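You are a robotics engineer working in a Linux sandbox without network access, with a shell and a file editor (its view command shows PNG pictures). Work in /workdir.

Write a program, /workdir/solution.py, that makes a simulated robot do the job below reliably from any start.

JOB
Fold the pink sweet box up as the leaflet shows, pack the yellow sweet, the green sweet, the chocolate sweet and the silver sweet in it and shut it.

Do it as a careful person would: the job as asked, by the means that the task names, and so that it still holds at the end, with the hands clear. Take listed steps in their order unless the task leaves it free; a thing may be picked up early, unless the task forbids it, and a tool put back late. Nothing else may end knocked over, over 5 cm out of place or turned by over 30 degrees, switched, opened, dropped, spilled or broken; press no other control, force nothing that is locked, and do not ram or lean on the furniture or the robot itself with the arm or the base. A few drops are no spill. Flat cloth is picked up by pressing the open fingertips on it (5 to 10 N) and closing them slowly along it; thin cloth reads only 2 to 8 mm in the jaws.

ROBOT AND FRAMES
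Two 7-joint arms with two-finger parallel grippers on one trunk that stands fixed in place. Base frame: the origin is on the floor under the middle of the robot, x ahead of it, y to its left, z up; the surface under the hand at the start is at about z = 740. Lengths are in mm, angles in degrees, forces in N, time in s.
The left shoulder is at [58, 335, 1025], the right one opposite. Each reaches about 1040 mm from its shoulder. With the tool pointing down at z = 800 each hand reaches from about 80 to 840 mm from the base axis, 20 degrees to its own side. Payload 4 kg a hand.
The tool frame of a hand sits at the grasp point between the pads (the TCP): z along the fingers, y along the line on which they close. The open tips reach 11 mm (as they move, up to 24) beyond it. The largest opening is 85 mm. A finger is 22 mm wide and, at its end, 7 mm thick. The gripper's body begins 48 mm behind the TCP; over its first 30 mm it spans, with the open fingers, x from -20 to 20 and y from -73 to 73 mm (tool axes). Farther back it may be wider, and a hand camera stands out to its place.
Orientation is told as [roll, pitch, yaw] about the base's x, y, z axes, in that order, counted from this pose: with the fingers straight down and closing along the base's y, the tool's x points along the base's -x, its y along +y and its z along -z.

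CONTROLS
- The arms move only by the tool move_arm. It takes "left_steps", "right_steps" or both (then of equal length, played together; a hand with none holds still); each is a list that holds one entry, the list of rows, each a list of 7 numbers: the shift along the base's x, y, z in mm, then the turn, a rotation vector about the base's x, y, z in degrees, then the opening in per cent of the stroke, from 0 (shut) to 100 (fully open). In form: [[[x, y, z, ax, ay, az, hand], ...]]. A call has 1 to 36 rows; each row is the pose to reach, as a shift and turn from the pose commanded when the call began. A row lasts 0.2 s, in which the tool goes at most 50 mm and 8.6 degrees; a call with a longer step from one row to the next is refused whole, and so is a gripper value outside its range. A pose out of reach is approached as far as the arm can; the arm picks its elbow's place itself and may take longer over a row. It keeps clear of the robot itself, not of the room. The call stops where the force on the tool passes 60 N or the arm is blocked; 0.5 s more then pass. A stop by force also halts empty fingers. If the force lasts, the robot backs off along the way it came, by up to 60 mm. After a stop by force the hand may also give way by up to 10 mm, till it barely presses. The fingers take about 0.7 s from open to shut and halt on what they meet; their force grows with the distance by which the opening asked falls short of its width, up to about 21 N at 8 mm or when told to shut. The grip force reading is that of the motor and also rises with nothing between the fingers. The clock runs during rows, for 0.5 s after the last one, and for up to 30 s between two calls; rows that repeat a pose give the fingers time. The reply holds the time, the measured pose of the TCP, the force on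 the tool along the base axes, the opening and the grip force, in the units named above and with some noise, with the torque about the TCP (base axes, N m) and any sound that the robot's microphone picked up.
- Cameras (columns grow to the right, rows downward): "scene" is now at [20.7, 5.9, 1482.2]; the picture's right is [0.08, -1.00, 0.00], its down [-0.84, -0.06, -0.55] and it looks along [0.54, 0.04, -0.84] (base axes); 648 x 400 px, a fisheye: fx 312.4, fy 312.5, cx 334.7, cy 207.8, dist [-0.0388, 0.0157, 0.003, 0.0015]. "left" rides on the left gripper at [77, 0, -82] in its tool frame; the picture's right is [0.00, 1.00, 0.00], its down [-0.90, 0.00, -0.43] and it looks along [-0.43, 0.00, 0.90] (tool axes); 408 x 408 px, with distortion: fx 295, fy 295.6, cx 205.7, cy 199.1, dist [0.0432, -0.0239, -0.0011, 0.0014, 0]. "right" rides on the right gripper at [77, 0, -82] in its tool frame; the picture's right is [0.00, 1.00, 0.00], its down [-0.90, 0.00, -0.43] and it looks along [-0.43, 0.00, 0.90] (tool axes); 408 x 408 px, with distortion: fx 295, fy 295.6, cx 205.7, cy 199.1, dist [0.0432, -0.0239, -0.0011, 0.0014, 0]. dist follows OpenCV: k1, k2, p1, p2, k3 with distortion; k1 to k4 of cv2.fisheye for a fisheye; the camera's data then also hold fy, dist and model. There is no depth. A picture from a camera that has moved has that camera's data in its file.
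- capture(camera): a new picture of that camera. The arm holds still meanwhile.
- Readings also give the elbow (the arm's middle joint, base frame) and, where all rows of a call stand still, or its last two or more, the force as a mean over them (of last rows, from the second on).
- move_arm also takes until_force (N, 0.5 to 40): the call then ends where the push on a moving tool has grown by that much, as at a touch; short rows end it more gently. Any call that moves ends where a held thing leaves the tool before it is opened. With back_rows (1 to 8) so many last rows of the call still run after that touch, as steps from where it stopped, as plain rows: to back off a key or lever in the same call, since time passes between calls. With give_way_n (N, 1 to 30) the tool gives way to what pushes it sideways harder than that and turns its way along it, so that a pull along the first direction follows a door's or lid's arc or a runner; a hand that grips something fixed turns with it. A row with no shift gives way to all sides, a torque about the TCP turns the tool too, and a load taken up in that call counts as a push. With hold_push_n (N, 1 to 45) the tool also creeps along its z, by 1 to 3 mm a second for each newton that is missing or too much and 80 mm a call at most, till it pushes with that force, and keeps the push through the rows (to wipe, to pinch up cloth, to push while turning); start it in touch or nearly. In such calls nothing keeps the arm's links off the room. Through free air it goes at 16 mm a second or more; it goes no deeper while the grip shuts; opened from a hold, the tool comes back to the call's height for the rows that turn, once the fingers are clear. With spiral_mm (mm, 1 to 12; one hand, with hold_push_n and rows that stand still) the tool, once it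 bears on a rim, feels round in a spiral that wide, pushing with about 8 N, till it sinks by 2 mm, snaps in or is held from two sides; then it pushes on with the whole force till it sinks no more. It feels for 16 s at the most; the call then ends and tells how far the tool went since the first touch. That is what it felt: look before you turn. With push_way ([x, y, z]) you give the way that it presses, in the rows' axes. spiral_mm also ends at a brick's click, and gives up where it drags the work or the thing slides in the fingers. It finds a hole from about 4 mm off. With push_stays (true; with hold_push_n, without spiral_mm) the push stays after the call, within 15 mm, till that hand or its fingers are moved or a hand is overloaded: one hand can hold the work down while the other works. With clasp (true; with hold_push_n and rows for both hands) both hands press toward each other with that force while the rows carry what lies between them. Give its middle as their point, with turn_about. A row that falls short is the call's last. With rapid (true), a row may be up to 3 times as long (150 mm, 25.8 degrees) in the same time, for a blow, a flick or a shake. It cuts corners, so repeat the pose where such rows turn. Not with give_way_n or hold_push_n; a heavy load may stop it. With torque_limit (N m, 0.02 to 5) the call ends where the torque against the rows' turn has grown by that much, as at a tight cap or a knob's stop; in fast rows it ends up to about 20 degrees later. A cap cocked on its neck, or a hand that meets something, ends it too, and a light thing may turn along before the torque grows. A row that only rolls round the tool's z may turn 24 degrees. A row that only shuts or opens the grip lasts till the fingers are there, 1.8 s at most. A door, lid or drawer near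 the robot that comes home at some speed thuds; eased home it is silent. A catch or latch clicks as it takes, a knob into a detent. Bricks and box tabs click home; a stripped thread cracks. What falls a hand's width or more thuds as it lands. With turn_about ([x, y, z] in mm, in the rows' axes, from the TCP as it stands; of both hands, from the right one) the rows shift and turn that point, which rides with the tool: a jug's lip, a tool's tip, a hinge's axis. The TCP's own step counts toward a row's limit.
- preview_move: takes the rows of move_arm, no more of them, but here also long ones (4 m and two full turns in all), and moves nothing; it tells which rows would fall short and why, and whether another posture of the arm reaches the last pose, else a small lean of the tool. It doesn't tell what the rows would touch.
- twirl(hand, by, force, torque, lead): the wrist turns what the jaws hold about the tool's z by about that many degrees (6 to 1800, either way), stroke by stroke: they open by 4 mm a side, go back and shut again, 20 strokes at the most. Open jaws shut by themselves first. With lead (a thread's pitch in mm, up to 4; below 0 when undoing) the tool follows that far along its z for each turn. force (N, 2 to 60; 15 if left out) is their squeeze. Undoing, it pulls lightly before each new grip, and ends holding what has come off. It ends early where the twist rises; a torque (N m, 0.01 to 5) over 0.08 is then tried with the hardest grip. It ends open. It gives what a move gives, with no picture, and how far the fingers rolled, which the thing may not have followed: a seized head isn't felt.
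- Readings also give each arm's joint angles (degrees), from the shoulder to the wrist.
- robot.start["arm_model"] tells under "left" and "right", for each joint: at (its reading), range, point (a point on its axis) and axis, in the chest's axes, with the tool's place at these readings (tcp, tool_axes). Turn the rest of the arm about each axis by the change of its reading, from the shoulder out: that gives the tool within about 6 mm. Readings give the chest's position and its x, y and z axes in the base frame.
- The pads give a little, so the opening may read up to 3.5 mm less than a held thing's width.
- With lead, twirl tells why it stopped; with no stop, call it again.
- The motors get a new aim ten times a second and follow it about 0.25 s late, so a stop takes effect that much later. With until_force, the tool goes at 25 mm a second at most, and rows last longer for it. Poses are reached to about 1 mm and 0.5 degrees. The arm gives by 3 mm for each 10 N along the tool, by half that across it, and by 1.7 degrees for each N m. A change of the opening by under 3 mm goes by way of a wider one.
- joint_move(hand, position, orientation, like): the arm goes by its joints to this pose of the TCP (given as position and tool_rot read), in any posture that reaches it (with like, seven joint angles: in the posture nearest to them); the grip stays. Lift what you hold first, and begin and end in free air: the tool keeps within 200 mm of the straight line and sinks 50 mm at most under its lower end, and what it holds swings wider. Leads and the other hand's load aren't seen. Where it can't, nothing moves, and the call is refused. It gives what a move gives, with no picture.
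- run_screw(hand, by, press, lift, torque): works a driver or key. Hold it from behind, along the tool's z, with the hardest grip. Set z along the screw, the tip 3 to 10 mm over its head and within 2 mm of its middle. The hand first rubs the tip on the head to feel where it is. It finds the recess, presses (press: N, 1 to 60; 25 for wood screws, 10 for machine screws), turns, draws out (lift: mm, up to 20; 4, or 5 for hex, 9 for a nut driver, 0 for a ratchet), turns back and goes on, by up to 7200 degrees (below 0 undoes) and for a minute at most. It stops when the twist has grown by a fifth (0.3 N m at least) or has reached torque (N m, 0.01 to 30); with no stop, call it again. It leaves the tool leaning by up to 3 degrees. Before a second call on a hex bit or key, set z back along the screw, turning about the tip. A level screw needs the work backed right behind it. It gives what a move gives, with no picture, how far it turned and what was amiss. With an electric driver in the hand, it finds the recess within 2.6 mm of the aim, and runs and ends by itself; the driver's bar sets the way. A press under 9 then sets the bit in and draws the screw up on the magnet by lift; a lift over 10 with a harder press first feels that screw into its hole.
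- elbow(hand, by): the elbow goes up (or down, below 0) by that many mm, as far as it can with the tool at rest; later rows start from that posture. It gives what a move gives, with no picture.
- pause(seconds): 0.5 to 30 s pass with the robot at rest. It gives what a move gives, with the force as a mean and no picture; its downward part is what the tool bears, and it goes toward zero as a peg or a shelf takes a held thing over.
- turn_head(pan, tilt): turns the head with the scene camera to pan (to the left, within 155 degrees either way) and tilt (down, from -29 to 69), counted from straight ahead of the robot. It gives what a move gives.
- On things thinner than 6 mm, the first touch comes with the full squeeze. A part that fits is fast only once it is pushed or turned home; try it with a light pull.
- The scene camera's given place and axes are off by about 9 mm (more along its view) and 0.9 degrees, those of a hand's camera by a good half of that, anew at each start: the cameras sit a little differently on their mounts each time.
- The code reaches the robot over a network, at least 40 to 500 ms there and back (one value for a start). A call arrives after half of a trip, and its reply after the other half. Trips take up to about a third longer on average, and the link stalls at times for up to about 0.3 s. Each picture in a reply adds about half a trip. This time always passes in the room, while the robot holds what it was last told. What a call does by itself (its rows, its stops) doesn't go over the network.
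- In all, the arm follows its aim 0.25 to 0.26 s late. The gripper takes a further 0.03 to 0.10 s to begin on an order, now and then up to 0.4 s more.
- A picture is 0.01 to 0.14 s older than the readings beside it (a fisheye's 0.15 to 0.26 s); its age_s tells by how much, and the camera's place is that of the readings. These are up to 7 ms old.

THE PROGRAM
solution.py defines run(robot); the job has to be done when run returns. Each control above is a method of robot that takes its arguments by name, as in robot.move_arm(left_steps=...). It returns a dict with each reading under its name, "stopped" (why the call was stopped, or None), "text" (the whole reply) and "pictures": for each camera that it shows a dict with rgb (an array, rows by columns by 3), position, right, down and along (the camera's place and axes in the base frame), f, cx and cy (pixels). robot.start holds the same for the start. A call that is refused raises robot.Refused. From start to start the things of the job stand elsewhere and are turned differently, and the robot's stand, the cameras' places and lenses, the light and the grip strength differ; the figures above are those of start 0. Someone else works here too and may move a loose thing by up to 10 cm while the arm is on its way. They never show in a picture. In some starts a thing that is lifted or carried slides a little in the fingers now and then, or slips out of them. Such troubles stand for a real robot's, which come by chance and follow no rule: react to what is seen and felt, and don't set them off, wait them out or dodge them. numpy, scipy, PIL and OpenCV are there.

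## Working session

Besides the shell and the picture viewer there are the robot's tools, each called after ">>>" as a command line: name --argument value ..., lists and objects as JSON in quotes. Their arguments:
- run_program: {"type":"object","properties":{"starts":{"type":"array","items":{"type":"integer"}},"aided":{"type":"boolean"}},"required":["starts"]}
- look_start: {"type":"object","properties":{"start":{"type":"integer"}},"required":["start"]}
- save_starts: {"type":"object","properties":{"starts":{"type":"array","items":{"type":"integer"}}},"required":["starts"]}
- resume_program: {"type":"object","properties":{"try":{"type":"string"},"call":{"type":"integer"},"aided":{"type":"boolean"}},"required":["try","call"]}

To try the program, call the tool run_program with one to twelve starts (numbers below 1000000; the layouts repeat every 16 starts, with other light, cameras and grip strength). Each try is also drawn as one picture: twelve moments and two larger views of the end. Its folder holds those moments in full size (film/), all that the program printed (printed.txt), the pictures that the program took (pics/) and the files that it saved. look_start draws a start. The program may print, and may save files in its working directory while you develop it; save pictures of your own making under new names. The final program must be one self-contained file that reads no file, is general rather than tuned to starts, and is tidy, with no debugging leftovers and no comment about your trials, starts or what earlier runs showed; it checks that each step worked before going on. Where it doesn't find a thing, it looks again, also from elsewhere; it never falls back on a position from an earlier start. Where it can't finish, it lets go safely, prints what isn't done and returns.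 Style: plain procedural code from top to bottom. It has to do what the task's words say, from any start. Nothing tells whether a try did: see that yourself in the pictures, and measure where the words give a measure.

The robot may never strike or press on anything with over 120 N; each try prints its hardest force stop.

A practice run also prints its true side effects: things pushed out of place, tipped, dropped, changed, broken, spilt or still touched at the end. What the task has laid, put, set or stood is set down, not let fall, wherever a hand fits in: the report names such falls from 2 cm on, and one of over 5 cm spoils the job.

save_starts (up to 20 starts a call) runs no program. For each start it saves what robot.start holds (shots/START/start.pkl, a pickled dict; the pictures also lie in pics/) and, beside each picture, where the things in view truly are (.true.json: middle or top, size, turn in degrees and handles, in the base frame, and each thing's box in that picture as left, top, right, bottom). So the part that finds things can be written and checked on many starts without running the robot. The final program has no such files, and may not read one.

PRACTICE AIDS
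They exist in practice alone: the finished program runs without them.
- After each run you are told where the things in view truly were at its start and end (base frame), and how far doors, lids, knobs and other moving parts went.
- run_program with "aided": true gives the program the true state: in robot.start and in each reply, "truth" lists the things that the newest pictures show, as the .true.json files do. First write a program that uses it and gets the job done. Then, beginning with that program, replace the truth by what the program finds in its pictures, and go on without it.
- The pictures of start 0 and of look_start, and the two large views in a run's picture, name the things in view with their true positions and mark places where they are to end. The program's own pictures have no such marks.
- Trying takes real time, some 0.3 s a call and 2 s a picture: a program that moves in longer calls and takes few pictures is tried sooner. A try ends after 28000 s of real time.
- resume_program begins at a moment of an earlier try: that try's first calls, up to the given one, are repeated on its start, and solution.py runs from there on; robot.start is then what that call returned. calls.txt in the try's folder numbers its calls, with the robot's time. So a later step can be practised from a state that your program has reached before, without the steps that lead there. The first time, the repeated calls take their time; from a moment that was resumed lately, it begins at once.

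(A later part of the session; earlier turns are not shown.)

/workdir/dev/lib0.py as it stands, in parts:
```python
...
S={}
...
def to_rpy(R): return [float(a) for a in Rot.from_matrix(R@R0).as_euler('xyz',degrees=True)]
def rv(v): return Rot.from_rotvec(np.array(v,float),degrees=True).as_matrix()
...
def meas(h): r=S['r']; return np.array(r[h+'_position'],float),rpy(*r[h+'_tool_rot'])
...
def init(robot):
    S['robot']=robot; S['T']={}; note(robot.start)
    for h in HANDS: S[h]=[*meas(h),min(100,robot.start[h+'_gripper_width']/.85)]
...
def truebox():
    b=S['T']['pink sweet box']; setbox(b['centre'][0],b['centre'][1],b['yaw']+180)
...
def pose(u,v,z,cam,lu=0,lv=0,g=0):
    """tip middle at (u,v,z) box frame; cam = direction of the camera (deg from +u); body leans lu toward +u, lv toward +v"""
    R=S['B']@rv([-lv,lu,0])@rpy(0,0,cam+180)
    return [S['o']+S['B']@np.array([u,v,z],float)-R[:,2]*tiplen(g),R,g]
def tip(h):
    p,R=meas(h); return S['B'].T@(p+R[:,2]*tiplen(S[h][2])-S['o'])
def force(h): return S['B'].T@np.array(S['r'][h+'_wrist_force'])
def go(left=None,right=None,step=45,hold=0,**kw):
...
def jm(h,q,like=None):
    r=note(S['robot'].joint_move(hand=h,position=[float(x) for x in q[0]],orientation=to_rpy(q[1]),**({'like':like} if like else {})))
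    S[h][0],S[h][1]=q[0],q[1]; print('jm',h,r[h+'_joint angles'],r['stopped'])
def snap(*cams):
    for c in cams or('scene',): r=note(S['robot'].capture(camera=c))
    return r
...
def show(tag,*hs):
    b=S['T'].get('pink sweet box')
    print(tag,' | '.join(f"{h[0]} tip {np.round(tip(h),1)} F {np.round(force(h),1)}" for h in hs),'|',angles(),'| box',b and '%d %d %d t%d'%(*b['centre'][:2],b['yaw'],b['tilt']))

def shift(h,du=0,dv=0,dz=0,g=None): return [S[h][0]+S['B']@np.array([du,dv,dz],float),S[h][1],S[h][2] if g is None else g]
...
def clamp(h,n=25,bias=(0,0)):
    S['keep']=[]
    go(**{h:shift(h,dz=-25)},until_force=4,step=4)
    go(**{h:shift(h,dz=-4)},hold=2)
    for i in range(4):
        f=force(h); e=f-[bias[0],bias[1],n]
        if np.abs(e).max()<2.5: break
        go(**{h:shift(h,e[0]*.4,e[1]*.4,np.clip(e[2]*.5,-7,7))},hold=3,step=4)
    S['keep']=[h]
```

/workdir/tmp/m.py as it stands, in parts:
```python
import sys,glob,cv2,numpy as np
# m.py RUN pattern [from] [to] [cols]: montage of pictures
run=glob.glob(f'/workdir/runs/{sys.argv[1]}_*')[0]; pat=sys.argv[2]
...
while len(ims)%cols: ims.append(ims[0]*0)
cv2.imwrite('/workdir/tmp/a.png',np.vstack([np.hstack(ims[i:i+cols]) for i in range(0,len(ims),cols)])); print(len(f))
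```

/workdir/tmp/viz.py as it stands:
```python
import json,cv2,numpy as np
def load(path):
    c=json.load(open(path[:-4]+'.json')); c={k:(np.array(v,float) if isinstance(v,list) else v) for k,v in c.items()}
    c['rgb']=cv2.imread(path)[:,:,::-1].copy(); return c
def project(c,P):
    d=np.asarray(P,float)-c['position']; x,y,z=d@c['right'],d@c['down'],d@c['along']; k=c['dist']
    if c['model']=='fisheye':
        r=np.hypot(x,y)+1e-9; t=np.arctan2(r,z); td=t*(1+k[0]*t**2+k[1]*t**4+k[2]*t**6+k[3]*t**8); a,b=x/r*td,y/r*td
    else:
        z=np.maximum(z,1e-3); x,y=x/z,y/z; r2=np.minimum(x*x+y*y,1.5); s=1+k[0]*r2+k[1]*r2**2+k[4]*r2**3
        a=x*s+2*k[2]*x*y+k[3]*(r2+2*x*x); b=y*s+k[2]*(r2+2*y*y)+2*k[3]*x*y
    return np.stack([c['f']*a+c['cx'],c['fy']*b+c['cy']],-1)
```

```bash
cd /workdir
python3 - <<'E'
import sys,pickle; sys.path.insert(0,'/workdir/tmp')
from viz import *
xs=np.arange(1000,50,-3.2); ys=np.arange(700,-700,-3.5); Y,X=np.meshgrid(ys,xs); ims=[]
for s in range(16):
    c=pickle.load(open(f'/workdir/shots/{s}/start.pkl','rb'))['pictures']['scene']
    q=project(c,np.stack([X,Y,X*0+740],-1)).astype(np.float32)
    im=cv2.remap(c['rgb'],q[...,0],q[...,1],cv2.INTER_LINEAR)[:,:,::-1].copy()
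    for x in range(200,1000,200): cv2.line(im,(0,int((1000-x)/3.2)),(400,int((1000-x)/3.2)),(255,255,0),1); cv2.putText(im,str(x),(0,int((1000-x)/3.2)),0,.4,(255,255,255),1)
    for y in range(-600,700,200): cv2.line(im,(int((700-y)/3.5),0),(int((700-y)/3.5),300),(255,255,0) if y else (0,0,255),1)
    cv2.putText(im,str(s),(10,22),0,.8,(0,255,255),2); ims.append(im)
cv2.imwrite('/workdir/tmp/a.png',np.vstack([np.hstack(ims[i:i+4]) for i in range(0,16,4)]))
E
```

```text
(no output)
```

View /workdir/tmp/a.png

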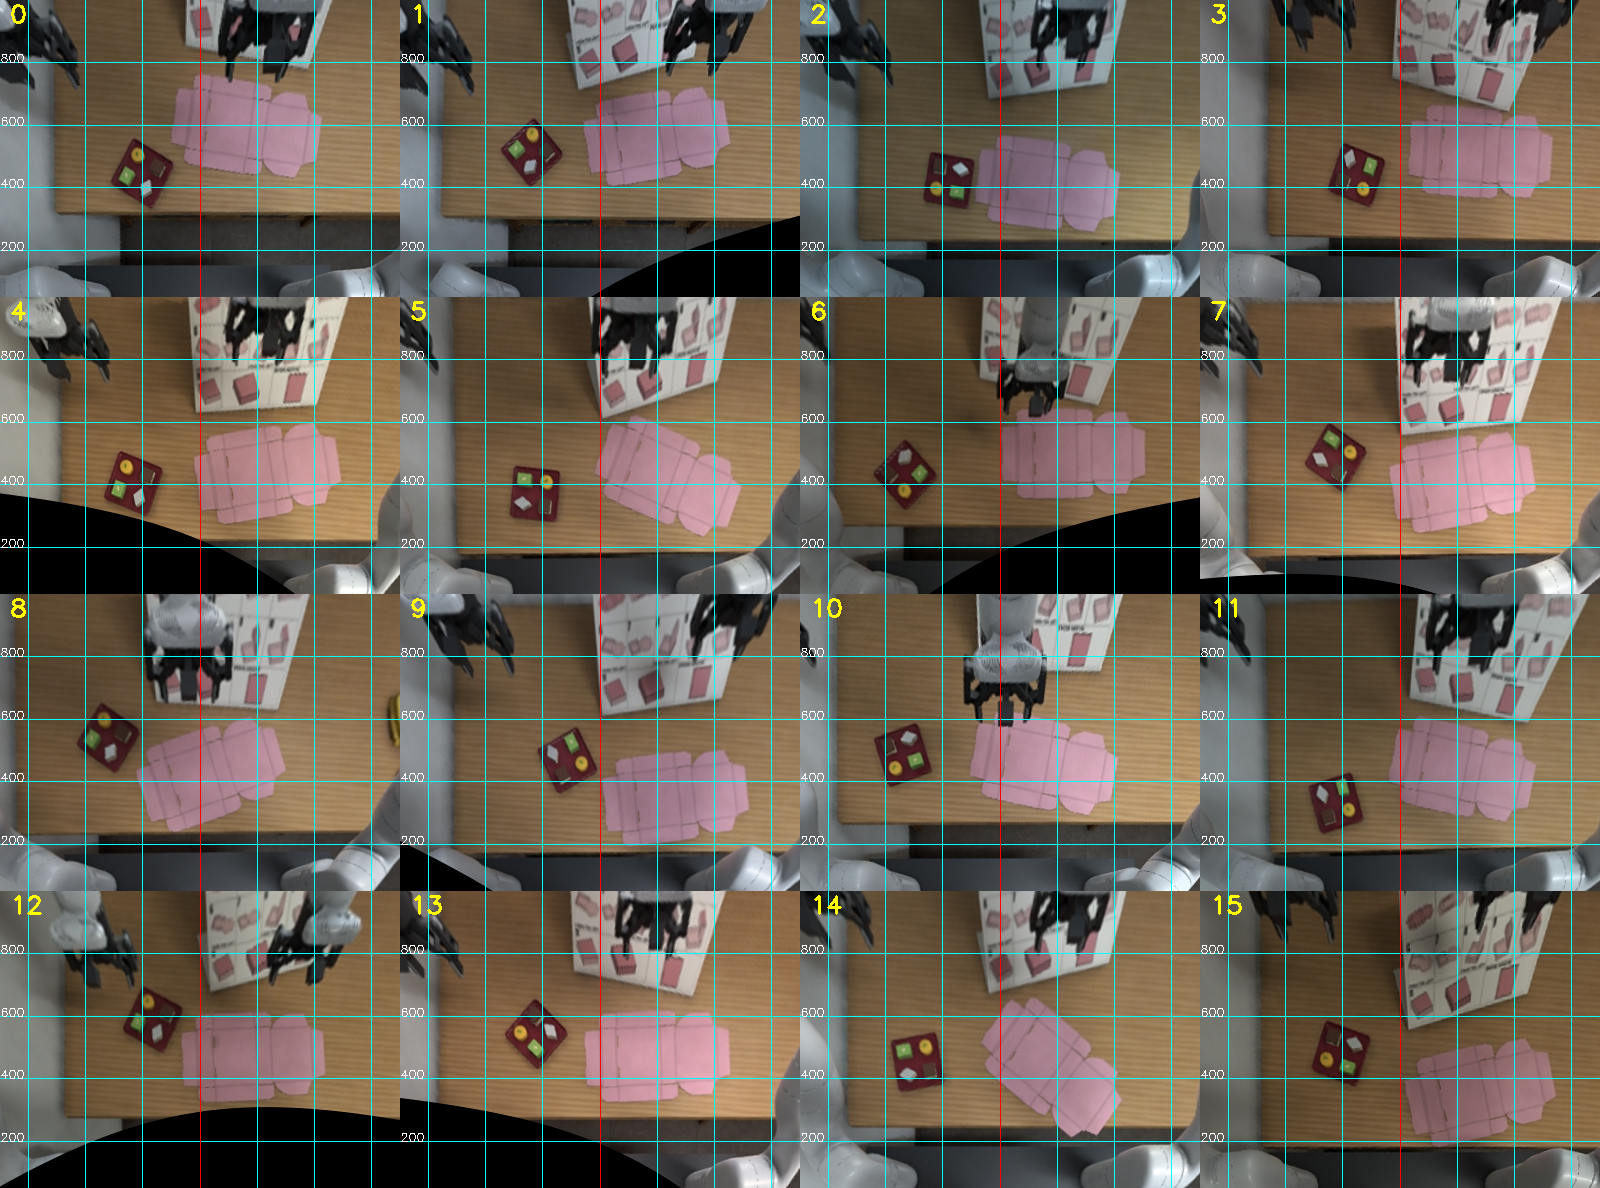

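```bash
cd /workdir
cat >> dev/lib0.py <<'E'
def cs(a): return np.cos(np.radians(a)),np.sin(np.radians(a))
def ang(n): return S['T']['pink sweet box '+n]['now']
def lift(h,H,e,L,cam,w,g=0,top=48):
    H=np.array(H,float); e=np.array(e,float)
    P=lambda d,z:pose(*(H+e*(d+w)),z,cam,g=g)
    go(**{h:P(L+9,10)},step=25); go(**{h:P(L+9,-.5)},step=3)
    go(**{h:P(L-6,-.5)},step=4,hold=2)
    d=(tip(h)[:2]-H)@e-w; N=force(h)[:2]@e
    print('  edge at %.1f of %.1f N %.1f Fz %.1f'%(d,L,N,force(h)[2]))
    off=d-L; P=lambda d,z:pose(*(H+e*(d+w+off)),z,cam,g=g)
    n=int(np.radians(top)*L/3.5)
    go(**{h:[P((L-7+3*k/n)*cs(top*k/n)[0],(L-7+3*k/n)*cs(top*k/n)[1]+min(k,2)) for k in range(1,n+1)]},hold=2)
    show('  lifted',h)
    return P
def fold(h,H,e,L,cam,w,end):
    P=lift(h,H,e,L,cam,w)
    go(**{h:[P(L+8,L*.6),P(L+8,5)]},step=20)
    Q=lambda a:P((L-2)*cs(a)[0],max(5,(L-2)*cs(a)[1]-8)) if a<=90 else P((L-11)*cs(a)[0],(L-11)*cs(a)[1])
    go(**{h:[Q(a) for a in np.arange(18,end,6)]+[Q(end)]},hold=3); show('  folded',h)
    go(**{h:[Q(a) for a in np.arange(end,70,-12)]+[P(30,L+25)]}); show('  free',h)
def unclamp(h,dz=90):
    S['keep']=[]; go(**{h:shift(h,dz=15)},step=8); go(**{h:shift(h,dz=dz-15)})
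def ear(h,su,sv,cam,end):
    def Q(a):
        c,s=cs(a); r=40
        n=np.array([su*c,sv*s]); t=np.array([-su*s,sv*c]); p=np.array([su*95,sv*73.2])+r*t+n*(abs(n[0])*10+abs(n[1])*11)
        return p
    p=Q(0)+[su*22,0]
    go(**{h:[pose(*p,80,cam),pose(*p,22,cam)]},step=30)
    go(**{h:[pose(*Q(a),22,cam) for a in list(np.arange(0,end,10))+[end]]},hold=2); show('  ear',h)
    go(**{h:[pose(*Q(a),22,cam) for a in np.arange(end,60,-15)]+[pose(*Q(55),22,cam),pose(*Q(55),85,cam)]}); show('  free',h)
E
cat > dev/e1.py <<'E'
def run(robot):
    init(robot); truebox()
    robot.turn_head(pan=-12,tilt=52)
    jm('left',pose(0,200,250,90),like=[-30,30,-20,90,10,70,-90])
    jm('right',pose(0,-150,250,-90),like=[30,30,-20,90,10,70,-130])
    snap('scene')
    go(right=pose(-160,-20,80,-90),left=pose(0,20,80,90,0,30))
    go(left=pose(0,20,18,90,0,30))
    clamp('left',30); show('hold','left'); truebox()
    fold('right',(-91.5,-20),(-1,0),51,-90,7,142)
    go(right=[pose(-100,-60,90,-90),pose(160,-60,90,-90)]); truebox()
    fold('right',(91.5,-20),(1,0),51,-90,7,142)
    unclamp('left')
    go(left=pose(0,150,100,90),right=pose(0,-20,90,-90,0,-30)); go(right=pose(0,-20,18,-90,0,-30)); snap('scene','left')
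    clamp('right',30); truebox()
    ear('left',-1,1,90,135); ear('left',1,1,90,135)
    go(left=pose(0,190,120,90,g=100)); snap('scene','left')
E
cat dev/lib0.py dev/e1.py > solution.py
```

```text
(no output)
```

>>> run_program --starts '[13]' --aided true

```text
start 13: the program ran to its end; ended at 106 s after 47 calls; force stops 0; side effects: sweet box is still touched; picture: runs/012_start13/film.png
truly, at the start (base frame, mm): pink sweet box middle [472.0, -126.0, 741.0], turned -178.0 degrees; yellow sweet middle [540.0, 282.0, 753.0], turned -133.0 degrees; pink sweet box inside top [472.0, -127.0, 743.0], turned -178.0 degrees; green sweet middle [490.0, 228.0, 753.0], turned -133.0 degrees; chocolate sweet middle [594.0, 232.0, 753.0], turned -133.0 degrees; silver sweet middle [544.0, 178.0, 752.0], turned -133.0 degrees; pink sweet box left side middle [589.0, -121.0, 741.0], turned to 0.0 degrees (shut 90.0, open 0.0); pink sweet box left front ear middle [585.0, -19.0, 741.0], turned to -0.0 degrees (shut 90.0, open 0.0); pink sweet box front wall middle [468.0, -24.0, 741.0], turned to -0.0 degrees (shut 90.0, open 0.0); sweets tray middle [542.0, 230.0, 746.0], turned -133.0 degrees; pink sweet box left back ear middle [593.0, -223.0, 741.0], turned to 0.0 degrees (shut 90.0, open 0.0); pink sweet box back wall middle [476.0, -228.0, 741.0], turned to -0.0 degrees (shut 90.0, open 0.0); pink sweet box wall top middle [467.0, 5.0, 741.0], turned to -0.0 degrees (shut 90.0, open 0.0); pink sweet box inner wall middle [466.0, 34.0, 741.0], turned to -0.0 degrees (shut 90.0, open 0.0); sweet box leaflet middle [797.0, -125.0, 873.0], turned -102.0 degrees; pink sweet box right side middle [355.0, -130.0, 741.0], turned to 0.0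 degrees (shut 90.0, open 0.0)
truly, at the end (base frame, mm): pink sweet box middle [470.0, -123.0, 741.0], turned -178.0 degrees; yellow sweet middle [540.0, 282.0, 753.0], turned -133.0 degrees; pink sweet box inside top [470.0, -125.0, 743.0], turned -178.0 degrees; green sweet middle [490.0, 228.0, 753.0], turned -133.0 degrees; chocolate sweet middle [594.0, 232.0, 753.0], turned -133.0 degrees; silver sweet middle [544.0, 178.0, 752.0], turned -133.0 degrees; pink sweet box back wall middle [474.0, -225.0, 741.0], turned to 0.1 degrees (shut 90.0, open 0.0); pink sweet box left side middle [587.0, -118.0, 741.0], turned to 0.1 degrees (shut 90.0, open 0.0); pink sweet box right side middle [353.0, -128.0, 742.0], turned to 0.1 degrees (shut 90.0, open 0.0); pink sweet box inner wall middle [464.0, 37.0, 742.0], turned to -0.0 degrees (shut 90.0, open 0.0); pink sweet box left back ear middle [591.0, -220.0, 742.0], turned to 0.1 degrees (shut 90.0, open 0.0); pink sweet box front wall middle [466.0, -21.0, 742.0], turned to 0.0 degrees (shut 90.0, open 0.0); pink sweet box wall top middle [465.0, 8.0, 742.0], turned to -0.0 degrees (shut 90.0, open 0.0); pink sweet box right back ear middle [358.0, -229.0, 742.0], turned to 0.1 degrees (shut 90.0, open 0.0); pink sweet box lid middle [479.0, -322.0, 742.0], turned to -0.1 degrees (shut 90.0, open 0.0); pink sweet box left front ear middle [583.0, -16.0, 742.0], turned to 0.0 degrees (shut 90.0, open 0.0)
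truly, parts that move: pink sweet box left side turns from 90 (shut) to 0 (open) degrees: 0 at the start, 0 to 0.1 on the way, 0.1 at the end; pink sweet box left front ear turns from 90 (shut) to 0 (open) degrees: -0 at the start, -0 to -0 on the way, 0 at the end; pink sweet box front wall turns from 90 (shut) to 0 (open) degrees: -0 at the start, -0 to 0.1 on the way, 0 at the end; pink sweet box left back ear turns from 90 (shut) to 0 (open) degrees: 0 at the start, 0 to 0.1 on the way, 0.1 at the end; pink sweet box back wall turns from 90 (shut) to 0 (open) degrees: -0 at the start, -0 to 0.1 on the way, 0.1 at the end; pink sweet box wall top turns from 90 (shut) to 0 (open) degrees: -0 at the start, -0 to -0 on the way, -0 at the end; pink sweet box inner wall turns from 90 (shut) to 0 (open) degrees: -0 at the start, -0 to -0 on the way, -0 at the end; pink sweet box right side turns from 90 (shut) to 0 (open) degrees: 0 at the start, 0 to 0.1 on the way, 0.1 at the end
jm left [14.6, 27.6, -28.2, 79.8, 13.1, 75.9, -135.3] None
jm right [0.8, 17.7, -8.8, 91.6, 2.9, 71.1, -97.9] None
hold l tip [ 0.4 19.9  7.9] F [-2.2  0.6 27.4] |  | box 473 -126 -178 t0
  edge at 44.6 of 51.0 N 4.7 Fz 8.6
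  lifted r tip [-120.   -20.1   36.9] F [-0.4  0.5  0.2] |  | box 473 -126 -178 t0
  folded r tip [-58.1 -18.5  24. ] F [-0.2  0.6  0.1] |  | box 473 -126 -178 t0
  free r tip [-120.5  -20.8   75.8] F [-0.3 -0.1 -0.2] |  | box 473 -126 -178 t0
  edge at 49.3 of 51.0 N 2.0 Fz 0.6
  lifted r tip [132.4 -18.8  36.2] F [-0.8  0.5 -0.2] |  | box 473 -126 -178 t0
  folded r tip [ 67.2 -19.3  24.8] F [-0.5  0.4  0. ] |  | box 473 -126 -178 t0
  free r tip [128.7 -18.2  75. ] F [-1.  -0.1  0.1] |  | box 473 -126 -178 t0
  ear l tip [-56.3  55.2  22.5] F [0.1 0.7 0.7] |  | box 470 -123 -178 t0
  free l tip [-71.3 106.9  85.3] F [-0.3  0.3 -0.3] |  | box 470 -123 -178 t0
  ear l tip [57.  55.4 22.2] F [-0.5 -0.3  0.1] |  | box 470 -123 -178 t0
  free l tip [ 71.5 110.4  85.8] F [ 0.2  0.2 -0.1] |  | box 470 -123 -178 t0
```

```bash
cd /workdir; python3 - <<'E'
s=open('dev/lib0.py').read()
s=s.replace("""go(**{h:P(L+9,-.5)},step=3)
    go(**{h:P(L-6,-.5)},step=4,hold=2)
    d=(tip(h)[:2]-H)@e-w; N=force(h)[:2]@e
    print('  edge at %.1f of %.1f N %.1f Fz %.1f'%(d,L,N,force(h)[2]))
""","""z=-1.
    for i in range(4):
        go(**{h:P(L+9,z)},step=3,hold=2); print('  seat',np.round(tip(h),1),np.round(force(h),1),np.round(to_rpy(S['B'].T@meas(h)[1]),1))
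        if force(h)[2]>2.5: break
        z-=1.5
    for dd in (L+2,L-2,L-6):
        go(**{h:P(dd,z)},step=4,hold=2)
        d=(tip(h)[:2]-H)@e-w; N=force(h)[:2]@e
        print('  edge at %.1f of %.1f N %.1f Fz %.1f z %.1f'%(d,L,N,force(h)[2],tip(h)[2]))
""")
open('dev/lib0.py','w').write(s)
E
cat dev/lib0.py dev/e1.py > solution.py
```

```text
(no output)
```

>>> run_program --starts '[13]' --aided true

```text
start 13: the program ran to its end; ended at 111 s after 51 calls; force stops 0; side effects: sweet box is still touched; picture: runs/013_start13/film.png
truly, at the start (base frame, mm): pink sweet box middle [472.0, -126.0, 741.0], turned -178.0 degrees; yellow sweet middle [540.0, 282.0, 753.0], turned -133.0 degrees; pink sweet box inside top [472.0, -127.0, 743.0], turned -178.0 degrees; green sweet middle [490.0, 228.0, 753.0], turned -133.0 degrees; chocolate sweet middle [594.0, 232.0, 753.0], turned -133.0 degrees; silver sweet middle [544.0, 178.0, 752.0], turned -133.0 degrees; pink sweet box left side middle [589.0, -121.0, 741.0], turned to 0.0 degrees (shut 90.0, open 0.0); pink sweet box left front ear middle [585.0, -19.0, 741.0], turned to -0.0 degrees (shut 90.0, open 0.0); pink sweet box front wall middle [468.0, -24.0, 741.0], turned to -0.0 degrees (shut 90.0, open 0.0); sweets tray middle [542.0, 230.0, 746.0], turned -133.0 degrees; pink sweet box left back ear middle [593.0, -223.0, 741.0], turned to 0.0 degrees (shut 90.0, open 0.0); pink sweet box back wall middle [476.0, -228.0, 741.0], turned to -0.0 degrees (shut 90.0, open 0.0); pink sweet box wall top middle [467.0, 5.0, 741.0], turned to -0.0 degrees (shut 90.0, open 0.0); pink sweet box inner wall middle [466.0, 34.0, 741.0], turned to -0.0 degrees (shut 90.0, open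 0.0); sweet box leaflet middle [797.0, -125.0, 873.0], turned -102.0 degrees; pink sweet box right side middle [355.0, -130.0, 741.0], turned to 0.0 degrees (shut 90.0, open 0.0)
truly, at the end (base frame, mm): pink sweet box middle [471.0, -123.0, 741.0], turned -177.0 degrees; yellow sweet middle [540.0, 282.0, 753.0], turned -133.0 degrees; pink sweet box inside top [471.0, -125.0, 743.0], turned -177.0 degrees; green sweet middle [490.0, 228.0, 753.0], turned -133.0 degrees; chocolate sweet middle [594.0, 232.0, 753.0], turned -133.0 degrees; silver sweet middle [544.0, 178.0, 752.0], turned -133.0 degrees; pink sweet box back wall middle [477.0, -225.0, 741.0], turned to 0.1 degrees (shut 90.0, open 0.0); pink sweet box left side middle [588.0, -117.0, 741.0], turned to 0.1 degrees (shut 90.0, open 0.0); pink sweet box right side middle [354.0, -130.0, 742.0], turned to 0.1 degrees (shut 90.0, open 0.0); pink sweet box inner wall middle [463.0, 36.0, 742.0], turned to -0.0 degrees (shut 90.0, open 0.0); pink sweet box left back ear middle [594.0, -218.0, 742.0], turned to 0.1 degrees (shut 90.0, open 0.0); pink sweet box front wall middle [466.0, -21.0, 742.0], turned to 0.1 degrees (shut 90.0, open 0.0); pink sweet box wall top middle [464.0, 8.0, 742.0], turned to -0.0 degrees (shut 90.0, open 0.0); pink sweet box right back ear middle [360.0, -231.0, 742.0], turned to 0.1 degrees (shut 90.0, open 0.0); pink sweet box lid middle [482.0, -322.0, 742.0], turned to -0.1 degrees (shut 90.0, open 0.0); pink sweet box left front ear middle [583.0, -14.0, 742.0], turned to 0.0 degrees (shut 90.0, open 0.0)
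truly, parts that move: pink sweet box left side turns from 90 (shut) to 0 (open) degrees: 0 at the start, 0 to 0.1 on the way, 0.1 at the end; pink sweet box left front ear turns from 90 (shut) to 0 (open) degrees: -0 at the start, -0 to -0 on the way, 0 at the end; pink sweet box front wall turns from 90 (shut) to 0 (open) degrees: -0 at the start, -0 to 0.1 on the way, 0.1 at the end; pink sweet box left back ear turns from 90 (shut) to 0 (open) degrees: 0 at the start, 0 to 0.1 on the way, 0.1 at the end; pink sweet box back wall turns from 90 (shut) to 0 (open) degrees: -0 at the start, -0 to 0.1 on the way, 0.1 at the end; pink sweet box wall top turns from 90 (shut) to 0 (open) degrees: -0 at the start, -0 to -0 on the way, -0 at the end; pink sweet box inner wall turns from 90 (shut) to 0 (open) degrees: -0 at the start, -0 to -0 on the way, -0 at the end; pink sweet box right side turns from 90 (shut) to 0 (open) degrees: 0 at the start, 0 to 0.1 on the way, 0.1 at the end
jm left [14.7, 27.3, -27.9, 80.3, 12.8, 75.4, -135.2] None
jm right [-0.6, 17.8, -10.6, 91.6, 3.5, 71.1, -98.4] None
hold l tip [ 0.8 19.7  7.9] F [-2.4  0.9 28.2] |  | box 472 -126 -178 t0
  seat [-156.2  -19.5   -0.2] [-1.3 -1.   2. ] [ 0.1  0.1 90.1]
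  seat [-156.3  -19.5   -0.3] [-1.7 -0.5  7.8] [ 0.2  0.  90.1]
  edge at 52.8 of 51.0 N 5.0 Fz 8.9 z -0.2
  edge at 49.2 of 51.0 N 5.8 Fz 6.4 z -0.1
  edge at 48.8 of 51.0 N 10.8 Fz 9.5 z -0.1
  lifted r tip [-126.3  -18.6   38.2] F [1.2 0.1 0.3] |  | box 474 -126 -177 t0
  folded r tip [-62.1 -18.7  26.4] F [ 0.2  0.3 -0.3] |  | box 474 -126 -177 t0
  free r tip [-124.9  -21.    77.1] F [ 0.8  0.1 -0.8] |  | box 474 -126 -177 t0
  seat [160.6 -18.7   0. ] [-0.3 -1.1 -0.6] [ 0.3  0.2 90. ]
  seat [160.7 -18.6  -0.1] [-0.9 -0.6  3.1] [ 0.2  0.1 90. ]
  edge at 56.2 of 51.0 N 1.3 Fz 2.8 z -0.3
  edge at 51.9 of 51.0 N 2.3 Fz 3.7 z -0.1
  edge at 50.2 of 51.0 N 3.5 Fz 3.1 z -0.1
  lifted r tip [131.6 -19.2  36.7] F [ 0.6 -0.   0.6] |  | box 474 -126 -177 t0
  folded r tip [ 67.4 -18.5  24.6] F [ 0.7 -0.1  0. ] |  | box 474 -126 -177 t0
  free r tip [126.9 -18.9  76.5] F [ 0.2  0.1 -0.4] |  | box 474 -126 -177 t0
  ear l tip [-58.2  54.3  23.4] F [ 0.4  0.1 -0.5] |  | box 471 -123 -177 t0
  free l tip [-73.7 108.   87.1] F [-1.   0.8  0. ] |  | box 471 -123 -177 t0
  ear l tip [54.9 55.7 23.1] F [ 0.1 -0.8  0.6] |  | box 471 -123 -177 t0
  free l tip [ 68.3 107.1  87.2] F [ 0.3 -0.7 -0.9] |  | box 471 -123 -177 t0
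```

```bash
cd /workdir; cp dev/e1.py dev/seq1.py; cat > dev/e1.py <<'E'
def trial(h,H,e,L,cam,w,name,Nw,dz):
    H=np.array(H,float); e=np.array(e,float)
    P=lambda d,z:pose(*(H+e*(d+w)),z,cam)
    go(**{h:P(L+7,8)},step=25); z=-1.
    for i in range(4):
        go(**{h:P(L+7,z)},step=3,hold=2)
        if force(h)[2]>2.5: break
        z-=1.5
    d=L-4.
    go(**{h:[P(d,z),P(d,z+1.5)]},step=4,hold=3); z+=1.5
    for i in range(4):
        f=force(h); N=f[:2]@e
        if N>Nw-1.5 and f[2]<3: break
        d-=np.clip((Nw-N)/1.8,0,4); z+=np.clip((f[2]-1)/3,0,1.5)
        go(**{h:P(d,z)},hold=3)
    f=force(h); t=tip(h)
    s='%s cam%d N%d dz%.1f: cmd d%.1f z%.1f at d%.1f z%.1f N%.1f Fz%.1f a%.1f'%(name[:1],cam,Nw,dz,d,z,(t[:2]-H)@e-w,t[2],f[:2]@e,f[2],ang(name))
    zs=np.arange(z+dz,12.1,dz)
    path=[P(d-zz*zz/2/L,zz) for zz in zs]
    go(**{h:path},hold=2); f=force(h); t=tip(h); a=ang(name)
    print(s,'-> z%.1f a%.1f N%.1f Fz%.1f'%(t[2],a,f[:2]@e,f[2]),'OK' if a>5 else 'FAIL')
    if a>5: go(**{h:path[::-1]+[P(d,-3)]})
    go(**{h:[P(L+7,2),P(L+7,8)]},step=10)
def run(robot):
    init(robot); truebox()
    robot.turn_head(pan=-12,tilt=52)
    jm('left',pose(0,200,250,90),like=[-30,30,-20,90,10,70,-90])
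    jm('right',pose(0,-150,250,-90),like=[30,30,-20,90,10,70,-130])
    snap('scene')
    go(right=pose(-160,-20,80,-90),left=pose(0,20,80,90,0,30))
    go(left=pose(0,20,18,90,0,30))
    clamp('left',35); show('hold','left')
    for s,name in((-1,'right side'),(1,'left side')):
        go(right=shift('right',dz=80)); go(right=[pose(s*100,-70,90,-90),pose(s*160,-30,50,-90)])
        for cam,w in((-90,7),(0,11)):
            if cam==0: go(right=pose(s*160,-50,50,0))
            for Nw in(6,11):
                for dz in(1,3):
                    truebox(); trial('right',(s*91.5,-20 if cam else -50),(s,0),51,cam,w,name,Nw,dz)
E
cat dev/lib0.py dev/e1.py > solution.py
```

```text
(no output)
```

>>> run_program --starts '[13]' --aided true

```text
start 13: the program ran to its end; ended at 285 s after 150 calls; force stops 0; side effects: sweet box is still touched; picture: runs/014_start13/film.png
truly, at the start (base frame, mm): pink sweet box middle [472.0, -126.0, 741.0], turned -178.0 degrees; yellow sweet middle [540.0, 282.0, 753.0], turned -133.0 degrees; pink sweet box inside top [472.0, -127.0, 743.0], turned -178.0 degrees; green sweet middle [490.0, 228.0, 753.0], turned -133.0 degrees; chocolate sweet middle [594.0, 232.0, 753.0], turned -133.0 degrees; silver sweet middle [544.0, 178.0, 752.0], turned -133.0 degrees; pink sweet box left side middle [589.0, -121.0, 741.0], turned to 0.0 degrees (shut 90.0, open 0.0); pink sweet box left front ear middle [585.0, -19.0, 741.0], turned to -0.0 degrees (shut 90.0, open 0.0); pink sweet box front wall middle [468.0, -24.0, 741.0], turned to -0.0 degrees (shut 90.0, open 0.0); sweets tray middle [542.0, 230.0, 746.0], turned -133.0 degrees; pink sweet box left back ear middle [593.0, -223.0, 741.0], turned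 to 0.0 degrees (shut 90.0, open 0.0); pink sweet box back wall middle [476.0, -228.0, 741.0], turned to -0.0 degrees (shut 90.0, open 0.0); pink sweet box wall top middle [467.0, 5.0, 741.0], turned to -0.0 degrees (shut 90.0, open 0.0); pink sweet box inner wall middle [466.0, 34.0, 741.0], turned to -0.0 degrees (shut 90.0, open 0.0); sweet box leaflet middle [797.0, -125.0, 873.0], turned -102.0 degrees; pink sweet box right side middle [355.0, -130.0, 741.0], turned to 0.0 degrees (shut 90.0, open 0.0)
truly, at the end (base frame, mm): pink sweet box middle [472.0, -127.0, 741.0], turned -178.0 degrees; yellow sweet middle [540.0, 282.0, 753.0], turned -133.0 degrees; pink sweet box inside top [472.0, -129.0, 743.0], turned -178.0 degrees; green sweet middle [490.0, 228.0, 753.0], turned -133.0 degrees; chocolate sweet middle [594.0, 232.0, 753.0], turned -133.0 degrees; silver sweet middle [544.0, 178.0, 752.0], turned -133.0 degrees; pink sweet box left side middle [589.0, -122.0, 742.0], turned to 0.9 degrees (shut 90.0, open 0.0); pink sweet box front wall middle [468.0, -25.0, 742.0], turned to 0.1 degrees (shut 90.0, open 0.0); pink sweet box left back ear middle [594.0, -224.0, 742.0], turned to 0.0 degrees (shut 90.0, open 0.0); pink sweet box wall top middle [467.0, 4.0, 742.0], turned to -0.0 degrees (shut 90.0, open 0.0); pink sweet box right side middle [355.0, -132.0, 742.0], turned to 0.1 degrees (shut 90.0, open 0.0); pink sweet box inner wall middle [465.0, 32.0, 742.0], turned to -0.0 degrees (shut 90.0, open 0.0); pink sweet box back wall middle [477.0, -230.0, 741.0], turned to 0.0 degrees (shut 90.0, open 0.0); pink sweet box right front ear middle [351.0, -30.0, 742.0], turned to 0.0 degrees (shut 90.0, open 0.0); sweet box leaflet middle [797.0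, -125.0, 873.0], turned -102.0 degrees; pink sweet box left lid wing middle [587.0, -325.0, 742.0], turned to 0.0 degrees (shut 90.0, open 0.0)
truly, parts that move: pink sweet box left side turns from 90 (shut) to 0 (open) degrees: 0 at the start, 0 to 15.4 on the way, 0.9 at the end; pink sweet box left front ear turns from 90 (shut) to 0 (open) degrees: -0 at the start, -0 to -0 on the way, 0 at the end; pink sweet box front wall turns from 90 (shut) to 0 (open) degrees: -0 at the start, -0 to 0.1 on the way, 0.1 at the end; pink sweet box left back ear turns from 90 (shut) to 0 (open) degrees: 0 at the start, 0 to 0.1 on the way, 0 at the end; pink sweet box back wall turns from 90 (shut) to 0 (open) degrees: -0 at the start, -0 to -0 on the way, 0 at the end; pink sweet box wall top turns from 90 (shut) to 0 (open) degrees: -0 at the start, -0 to -0 on the way, -0 at the end; pink sweet box inner wall turns from 90 (shut) to 0 (open) degrees: -0 at the start, -0 to -0 on the way, -0 at the end; pink sweet box right side turns from 90 (shut) to 0 (open) degrees: 0 at the start, 0 to 11.8 on the way, 0.1 at the end
jm left [14.8, 27.3, -27.7, 80.1, 12.7, 75.5, -134.9] None
jm right [0.5, 17.7, -9.2, 91.6, 3.1, 71.1, -98.0] None
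hold l tip [ 0.5 19.9  7.9] F [-2.7  2.4 32.4] |  | box 473 -126 -178 t0
r cam-90 N6 dz1.0: cmd d47.0 z-1.0 at d49.6 z0.0 N7.6 Fz1.2 a0.0 -> z10.3 a11.8 N6.6 Fz-2.2 OK
r cam-90 N6 dz3.0: cmd d47.0 z1.2 at d48.8 z-0.2 N8.1 Fz2.6 a0.1 -> z8.6 a9.9 N6.2 Fz-1.9 OK
r cam-90 N11 dz1.0: cmd d43.2 z1.7 at d48.6 z0.2 N10.5 Fz0.5 a0.5 -> z9.2 a10.8 N9.6 Fz-1.2 OK
r cam-90 N11 dz3.0: cmd d45.3 z0.5 at d48.9 z0.0 N10.6 Fz2.5 a0.1 -> z7.3 a8.6 N9.3 Fz-1.0 OK
r cam0 N6 dz1.0: cmd d47.0 z0.5 at d50.9 z0.0 N10.4 Fz2.8 a0.1 -> z9.4 a10.7 N10.4 Fz-1.8 OK
r cam0 N6 dz3.0: cmd d47.0 z0.5 at d50.6 z0.2 N8.5 Fz-0.9 a0.2 -> z7.7 a8.5 N8.1 Fz-0.2 OK
r cam0 N11 dz1.0: cmd d47.0 z0.5 at d50.3 z0.0 N11.9 Fz2.8 a0.0 -> z9.4 a10.7 N8.0 Fz-0.6 OK
r cam0 N11 dz3.0: cmd d45.0 z1.1 at d49.9 z-0.1 N10.9 Fz0.6 a0.1 -> z7.4 a8.3 N10.0 Fz-1.6 OK
l cam-90 N6 dz1.0: cmd d42.3 z-1.0 at d49.0 z1.7 N6.9 Fz0.2 a1.9 -> z12.0 a0.0 N-0.7 Fz-0.1 FAIL
l cam-90 N6 dz3.0: cmd d35.9 z2.3 at d38.2 z3.0 N0.2 Fz-0.9 a0.0 -> z11.5 a0.0 N-0.5 Fz-0.4 FAIL
l cam-90 N11 dz1.0: cmd d37.3 z-0.6 at d47.2 z1.8 N10.3 Fz-1.0 a2.0 -> z13.4 a15.4 N10.9 Fz-1.6 OK
l cam-90 N11 dz3.0: cmd d37.2 z-0.7 at d47.7 z2.1 N11.0 Fz0.3 a2.6 -> z13.1 a15.1 N10.4 Fz-0.2 OK
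l cam0 N6 dz1.0: cmd d47.0 z-1.0 at d50.9 z0.1 N4.5 Fz1.3 a0.7 -> z10.6 a12.4 N5.0 Fz-2.4 OK
l cam0 N6 dz3.0: cmd d44.7 z0.2 at d50.6 z0.7 N6.6 Fz-0.4 a1.5 -> z8.2 a10.1 N5.3 Fz-1.7 OK
l cam0 N11 dz1.0: cmd d39.8 z0.5 at d48.7 z3.0 N10.5 Fz0.0 a4.0 -> z12.3 a14.6 N10.3 Fz-0.6 OK
l cam0 N11 dz3.0: cmd d41.5 z0.5 at d50.1 z2.7 N10.7 Fz-0.1 a3.8 -> z10.2 a12.3 N9.8 Fz-0.4 OK
```

```bash
cd /workdir
cat >> dev/lib0.py <<'E'
def jac(h,point):
    m=S['robot'].start['arm_model'][h] if 'arm_model' in S['robot'].start else MODEL[h]
    r=S['r']; A=np.array(r['chest axes']).T; R=np.eye(3); t=np.zeros(3); J=[]
    for p,a,q0,q in zip(m['point'],m['axis'],m['at'],r[h+'_joint angles']):
        p=R@p+t; a=R@a; Q=rv(a*(q-q0)); R=Q@R; t=Q@(t-p)+p
        p=A@p+r['chest position']; a=A@a; J.append([*np.cross(a,point-p),*a])
    return np.array(J).T
E
cat > dev/e1.py <<'E'
import pickle
def run(robot):
    init(robot); truebox(); D=[]
    jm('left',pose(0,200,250,90),like=[-30,30,-20,90,10,70,-90])
    jm('right',pose(0,-150,250,-90),like=[30,30,-20,90,10,70,-130])
    for h,o,spots in(('right','left',[(165,-20,-90,0),(-165,-20,-90,0),(165,-200,0,0),(-165,-200,-90,-25)]),('left','right',[(-165,100,90,0),(165,50,90,25),(0,205,0,0)])):
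        go(**{o:pose(0,250 if o=='left' else -300,200,90 if o=='left' else -90)})
        for u,v,cam,lv in spots:
            go(**{h:pose(u,v,60,cam,0,lv)}); go(**{h:pose(u,v,12,cam,0,lv)})
            go(**{h:shift(h,dz=-25)},until_force=4,step=4); go(**{h:shift(h,dz=-9)},step=3,hold=2)
            base=list(S[h])
            for d in[(0,0,0),(4,0,0),(0,0,0),(-4,0,0),(0,0,0),(0,4,0),(0,0,0),(0,-4,0),(0,0,-5),(0,0,0),(0,0,4)]:
                go(**{h:[base[0]+d,base[1],0]},hold=5)
                p,R=meas(h)
                D.append(dict(h=h,spot=(u,v),cmd=S[h][:2],p=p,R=R,F=S['r'][h+'_wrist_force'],M=S['r'][h+'_moment'],J=jac(h,p)))
            go(**{h:pose(u,v,60,cam,0,lv)},step=20)
    pickle.dump(D,open('comp.pkl','wb'))
E
cat dev/lib0.py dev/e1.py > solution.py
```

```text
(no output)
```

>>> run_program --starts '[13]' --aided true

```text
start 13: the program ran to its end; ended at 235 s after 116 calls; force stops 0; side effects: none; picture: runs/015_start13/film.png
truly, at the start (base frame, mm): pink sweet box middle [472.0, -126.0, 741.0], turned -178.0 degrees; yellow sweet middle [540.0, 282.0, 753.0], turned -133.0 degrees; pink sweet box inside top [472.0, -127.0, 743.0], turned -178.0 degrees; green sweet middle [490.0, 228.0, 753.0], turned -133.0 degrees; chocolate sweet middle [594.0, 232.0, 753.0], turned -133.0 degrees; silver sweet middle [544.0, 178.0, 752.0], turned -133.0 degrees; pink sweet box left side middle [589.0, -121.0, 741.0], turned to 0.0 degrees (shut 90.0, open 0.0); pink sweet box left front ear middle [585.0, -19.0, 741.0], turned to -0.0 degrees (shut 90.0, open 0.0); pink sweet box front wall middle [468.0, -24.0, 741.0], turned to -0.0 degrees (shut 90.0, open 0.0); sweets tray middle [542.0, 230.0, 746.0], turned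 -133.0 degrees; pink sweet box left back ear middle [593.0, -223.0, 741.0], turned to 0.0 degrees (shut 90.0, open 0.0); pink sweet box back wall middle [476.0, -228.0, 741.0], turned to -0.0 degrees (shut 90.0, open 0.0); pink sweet box wall top middle [467.0, 5.0, 741.0], turned to -0.0 degrees (shut 90.0, open 0.0); pink sweet box inner wall middle [466.0, 34.0, 741.0], turned to -0.0 degrees (shut 90.0, open 0.0); sweet box leaflet middle [797.0, -125.0, 873.0], turned -102.0 degrees; pink sweet box right side middle [355.0, -130.0, 741.0], turned to 0.0 degrees (shut 90.0, open 0.0)
truly, at the end (base frame, mm): pink sweet box middle [472.0, -126.0, 741.0], turned -178.0 degrees; yellow sweet middle [540.0, 282.0, 753.0], turned -133.0 degrees; pink sweet box inside top [472.0, -127.0, 743.0], turned -178.0 degrees; green sweet middle [490.0, 228.0, 753.0], turned -133.0 degrees; chocolate sweet middle [594.0, 232.0, 753.0], turned -133.0 degrees; silver sweet middle [544.0, 178.0, 752.0], turned -133.0 degrees; pink sweet box inner wall middle [466.0, 34.0, 741.0], turned to -0.0 degrees (shut 90.0, open 0.0); pink sweet box wall top middle [467.0, 5.0, 741.0], turned to -0.0 degrees (shut 90.0, open 0.0); pink sweet box front wall middle [468.0, -24.0, 741.0], turned to -0.0 degrees (shut 90.0, open 0.0); pink sweet box left front ear middle [585.0, -19.0, 741.0], turned to -0.0 degrees (shut 90.0, open 0.0); pink sweet box right front ear middle [351.0, -28.0, 741.0], turned to -0.0 degrees (shut 90.0, open 0.0); sweets tray middle [542.0, 230.0, 746.0], turned -133.0 degrees; pink sweet box lid flap middle [484.0, -417.0, 741.0], turned to 0.0 degrees (shut 90.0, open 0.0); pink sweet box lid middle [480.0, -325.0, 741.0], turned to 0.0 degrees (shut 90.0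, open 0.0); pink sweet box left side middle [589.0, -121.0, 741.0], turned to 0.0 degrees (shut 90.0, open 0.0); pink sweet box right side middle [355.0, -130.0, 741.0], turned to 0.0 degrees (shut 90.0, open 0.0)
truly, parts that move: pink sweet box left side turns from 90 (shut) to 0 (open) degrees: 0 at the start, 0 to 0 on the way, 0 at the end; pink sweet box left front ear turns from 90 (shut) to 0 (open) degrees: -0 at the start, -0 to -0 on the way, -0 at the end; pink sweet box front wall turns from 90 (shut) to 0 (open) degrees: -0 at the start, -0 to -0 on the way, -0 at the end; pink sweet box left back ear turns from 90 (shut) to 0 (open) degrees: 0 at the start, 0 to 0 on the way, 0 at the end; pink sweet box back wall turns from 90 (shut) to 0 (open) degrees: -0 at the start, -0 to -0 on the way, -0 at the end; pink sweet box wall top turns from 90 (shut) to 0 (open) degrees: -0 at the start, -0 to -0 on the way, -0 at the end; pink sweet box inner wall turns from 90 (shut) to 0 (open) degrees: -0 at the start, -0 to -0 on the way, -0 at the end; pink sweet box right side turns from 90 (shut) to 0 (open) degrees: 0 at the start, 0 to 0 on the way, 0 at the end
jm left [14.8, 27.5, -28.2, 79.8, 13.3, 75.9, -135.7] None
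jm right [-0.1, 17.6, -9.9, 91.8, 3.2, 70.9, -98.1] None
```

```bash
cd /workdir; python3 - <<'E'
import pickle,glob,numpy as np
from scipy.spatial.transform import Rotation as Rot
from scipy.optimize import nnls
np.set_printoptions(suppress=True,precision=2,linewidth=150)
D=pickle.load(open(glob.glob('runs/015*/**/comp.pkl',recursive=True)[0],'rb'))
A=[];b=[]
for k,d in enumerate(D):
    e=np.r_[d['p']-d['cmd'][0],Rot.from_matrix(d['R']@d['cmd'][1].T).as_rotvec()]
    W=np.r_[d['F'],np.array(d['M'])*1000]; J=d['J']; tau=J.T@W
    cols=[J[:,i]*tau[i] for i in range(7)]+[J[:,i]*np.tanh(tau[i]/1000)*0 for i in range(0)]
    z=d['R'][:,2]; F=np.array(d['F'])
    cols+=[np.r_[z*(z@F),0,0,0],np.r_[F-z*(z@F),0,0,0],np.r_[0,0,0,W[3:]]]
    s=np.array([1,1,1,200,200,200]); A.append(np.array(cols).T*s[:,None]); b.append(e*s)
    if k<11 or 55<=k<66: print(d['spot'],e[:3],np.degrees(e[3:]),d['F'],d['M'])
A=np.array(A);b=np.array(b)
for name,idx in(('all',list(range(10))),('joints',list(range(7))),('cart',[7,8,9])):
    M=A[:,:,idx].reshape(-1,len(idx)); sc=np.abs(M).max(0); x,_=nnls(M/sc,b.ravel()); x/=sc
    res=(b.ravel()-M@x).reshape(-1,6); print(name,['%.3g'%v for v in x],'rms',res.std(0),'of',b.std(0))
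E
```

```text
(165, -20) [0.2 0.2 8.9] [ 0.1 -0.1  0.1] [-5.3, -2.3, 12.6] [0.04, 0.16, 0.03]
(165, -20) [-2.   0.5  8.9] [0.1 0.1 0.1] [-8.0, -2.4, 15.8] [0.01, 0.2, 0.02]
(165, -20) [1.8 0.5 8.9] [ 0.11 -0.4   0.1 ] [-2.0, -2.6, 13.0] [0.03, 0.09, 0.04]
(165, -20) [5.6 0.5 8.9] [ 0.13 -0.9   0.  ] [3.3, -0.6, 9.1] [-0.01, -0.05, 0.04]
(165, -20) [1.8 0.5 8.9] [ 0.11 -0.4   0.  ] [-1.7, -0.6, 11.7] [0.01, 0.04, 0.0]
(165, -20) [ 2.4 -2.7  8.9] [ 0.  -0.1 -0.2] [-3.7, -6.2, 12.7] [-0.04, 0.08, 0.04]
(165, -20) [2.4 1.2 8.9] [ 0.21 -0.29 -0.1 ] [-0.8, -0.9, 11.3] [-0.05, 0.04, -0.03]
(165, -20) [2.2 5.1 9. ] [ 0.52 -0.48  0.1 ] [0.1, 3.6, 10.1] [-0.02, 0.02, 0.0]
(165, -20) [ 2.3  1.2 13.9] [ 0.31 -0.39  0.  ] [-3.1, -1.3, 19.0] [-0.07, 0.12, 0.01]
(165, -20) [2.4 1.2 8.9] [ 0.31 -0.19  0.  ] [-1.3, 0.3, 10.9] [-0.05, 0.04, -0.01]
(165, -20) [2.4 1.2 4.9] [ 0.31 -0.19  0.  ] [-0.4, 0.7, 5.6] [-0.01, 0.02, 0.0]
(165, 50) [ 0.2 -0.2  8.9] [-0.29 -0.28  0.03] [-3.7, 1.0, 12.1] [0.07, 0.11, -0.03]
(165, 50) [-1.3 -1.4  8.8] [-0.3  -0.01 -0.2 ] [-6.4, 2.9, 13.6] [0.05, 0.14, -0.03]
(165, 50) [ 2.5 -1.3  8.8] [-0.38 -0.56  0.06] [-1.0, 0.3, 11.0] [-0.04, 0.03, 0.01]
(165, 50) [ 6.3 -1.2  8.8] [-0.57 -0.92  0.13] [4.8, -2.9, 8.1] [-0.05, -0.1, 0.03]
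(165, 50) [ 2.4 -1.3  8.8] [-0.38 -0.56  0.06] [-0.5, 0.6, 10.3] [-0.02, 0.02, -0.01]
(165, 50) [ 2.4 -5.1  8.8] [-0.68 -0.66 -0.1 ] [-0.2, -3.6, 9.5] [-0.09, 0.0, -0.02]
(165, 50) [ 2.5 -1.3  8.8] [-0.39 -0.38 -0.03] [-2.3, 0.9, 12.0] [0.04, 0.04, 0.04]
(165, 50) [2.6 2.6 8.8] [-0.09 -0.28  0.13] [-3.7, 4.8, 13.4] [0.14, 0.13, 0.0]
(165, 50) [ 2.5 -1.3 13.8] [-0.38 -0.47  0.01] [-6.7, 3.3, 18.9] [0.08, 0.18, 0.02]
(165, 50) [ 2.6 -1.3  8.8] [-0.39 -0.38 -0.03] [-3.4, 1.3, 12.4] [0.02, 0.02, 0.01]
(165, 50) [ 2.6 -1.4  4.8] [-0.29 -0.37  0.07] [-0.3, -0.7, 6.1] [-0.02, 0.03, -0.01]
all ['1.15e-06', '9.78e-07', '6.67e-07', '1.09e-06', '2.01e-06', '1.55e-06', '0', '0.326', '0.0875', '1.72e-05'] rms [1.03 1.07 0.81 0.44 0.88 0.22] of [1.96 1.75 2.69 0.92 1.16 0.39]
joints ['7.67e-07', '2.3e-06', '6.58e-07', '0', '3.48e-06', '5.76e-06', '1.56e-05'] rms [1.32 1.51 2.7  0.62 1.05 0.29] of [1.96 1.75 2.69 0.92 1.16 0.39]
cart ['0.465', '0.252', '6.53e-06'] rms [1.79 1.88 2.22 0.87 1.17 0.39] of [1.96 1.75 2.69 0.92 1.16 0.39]
```

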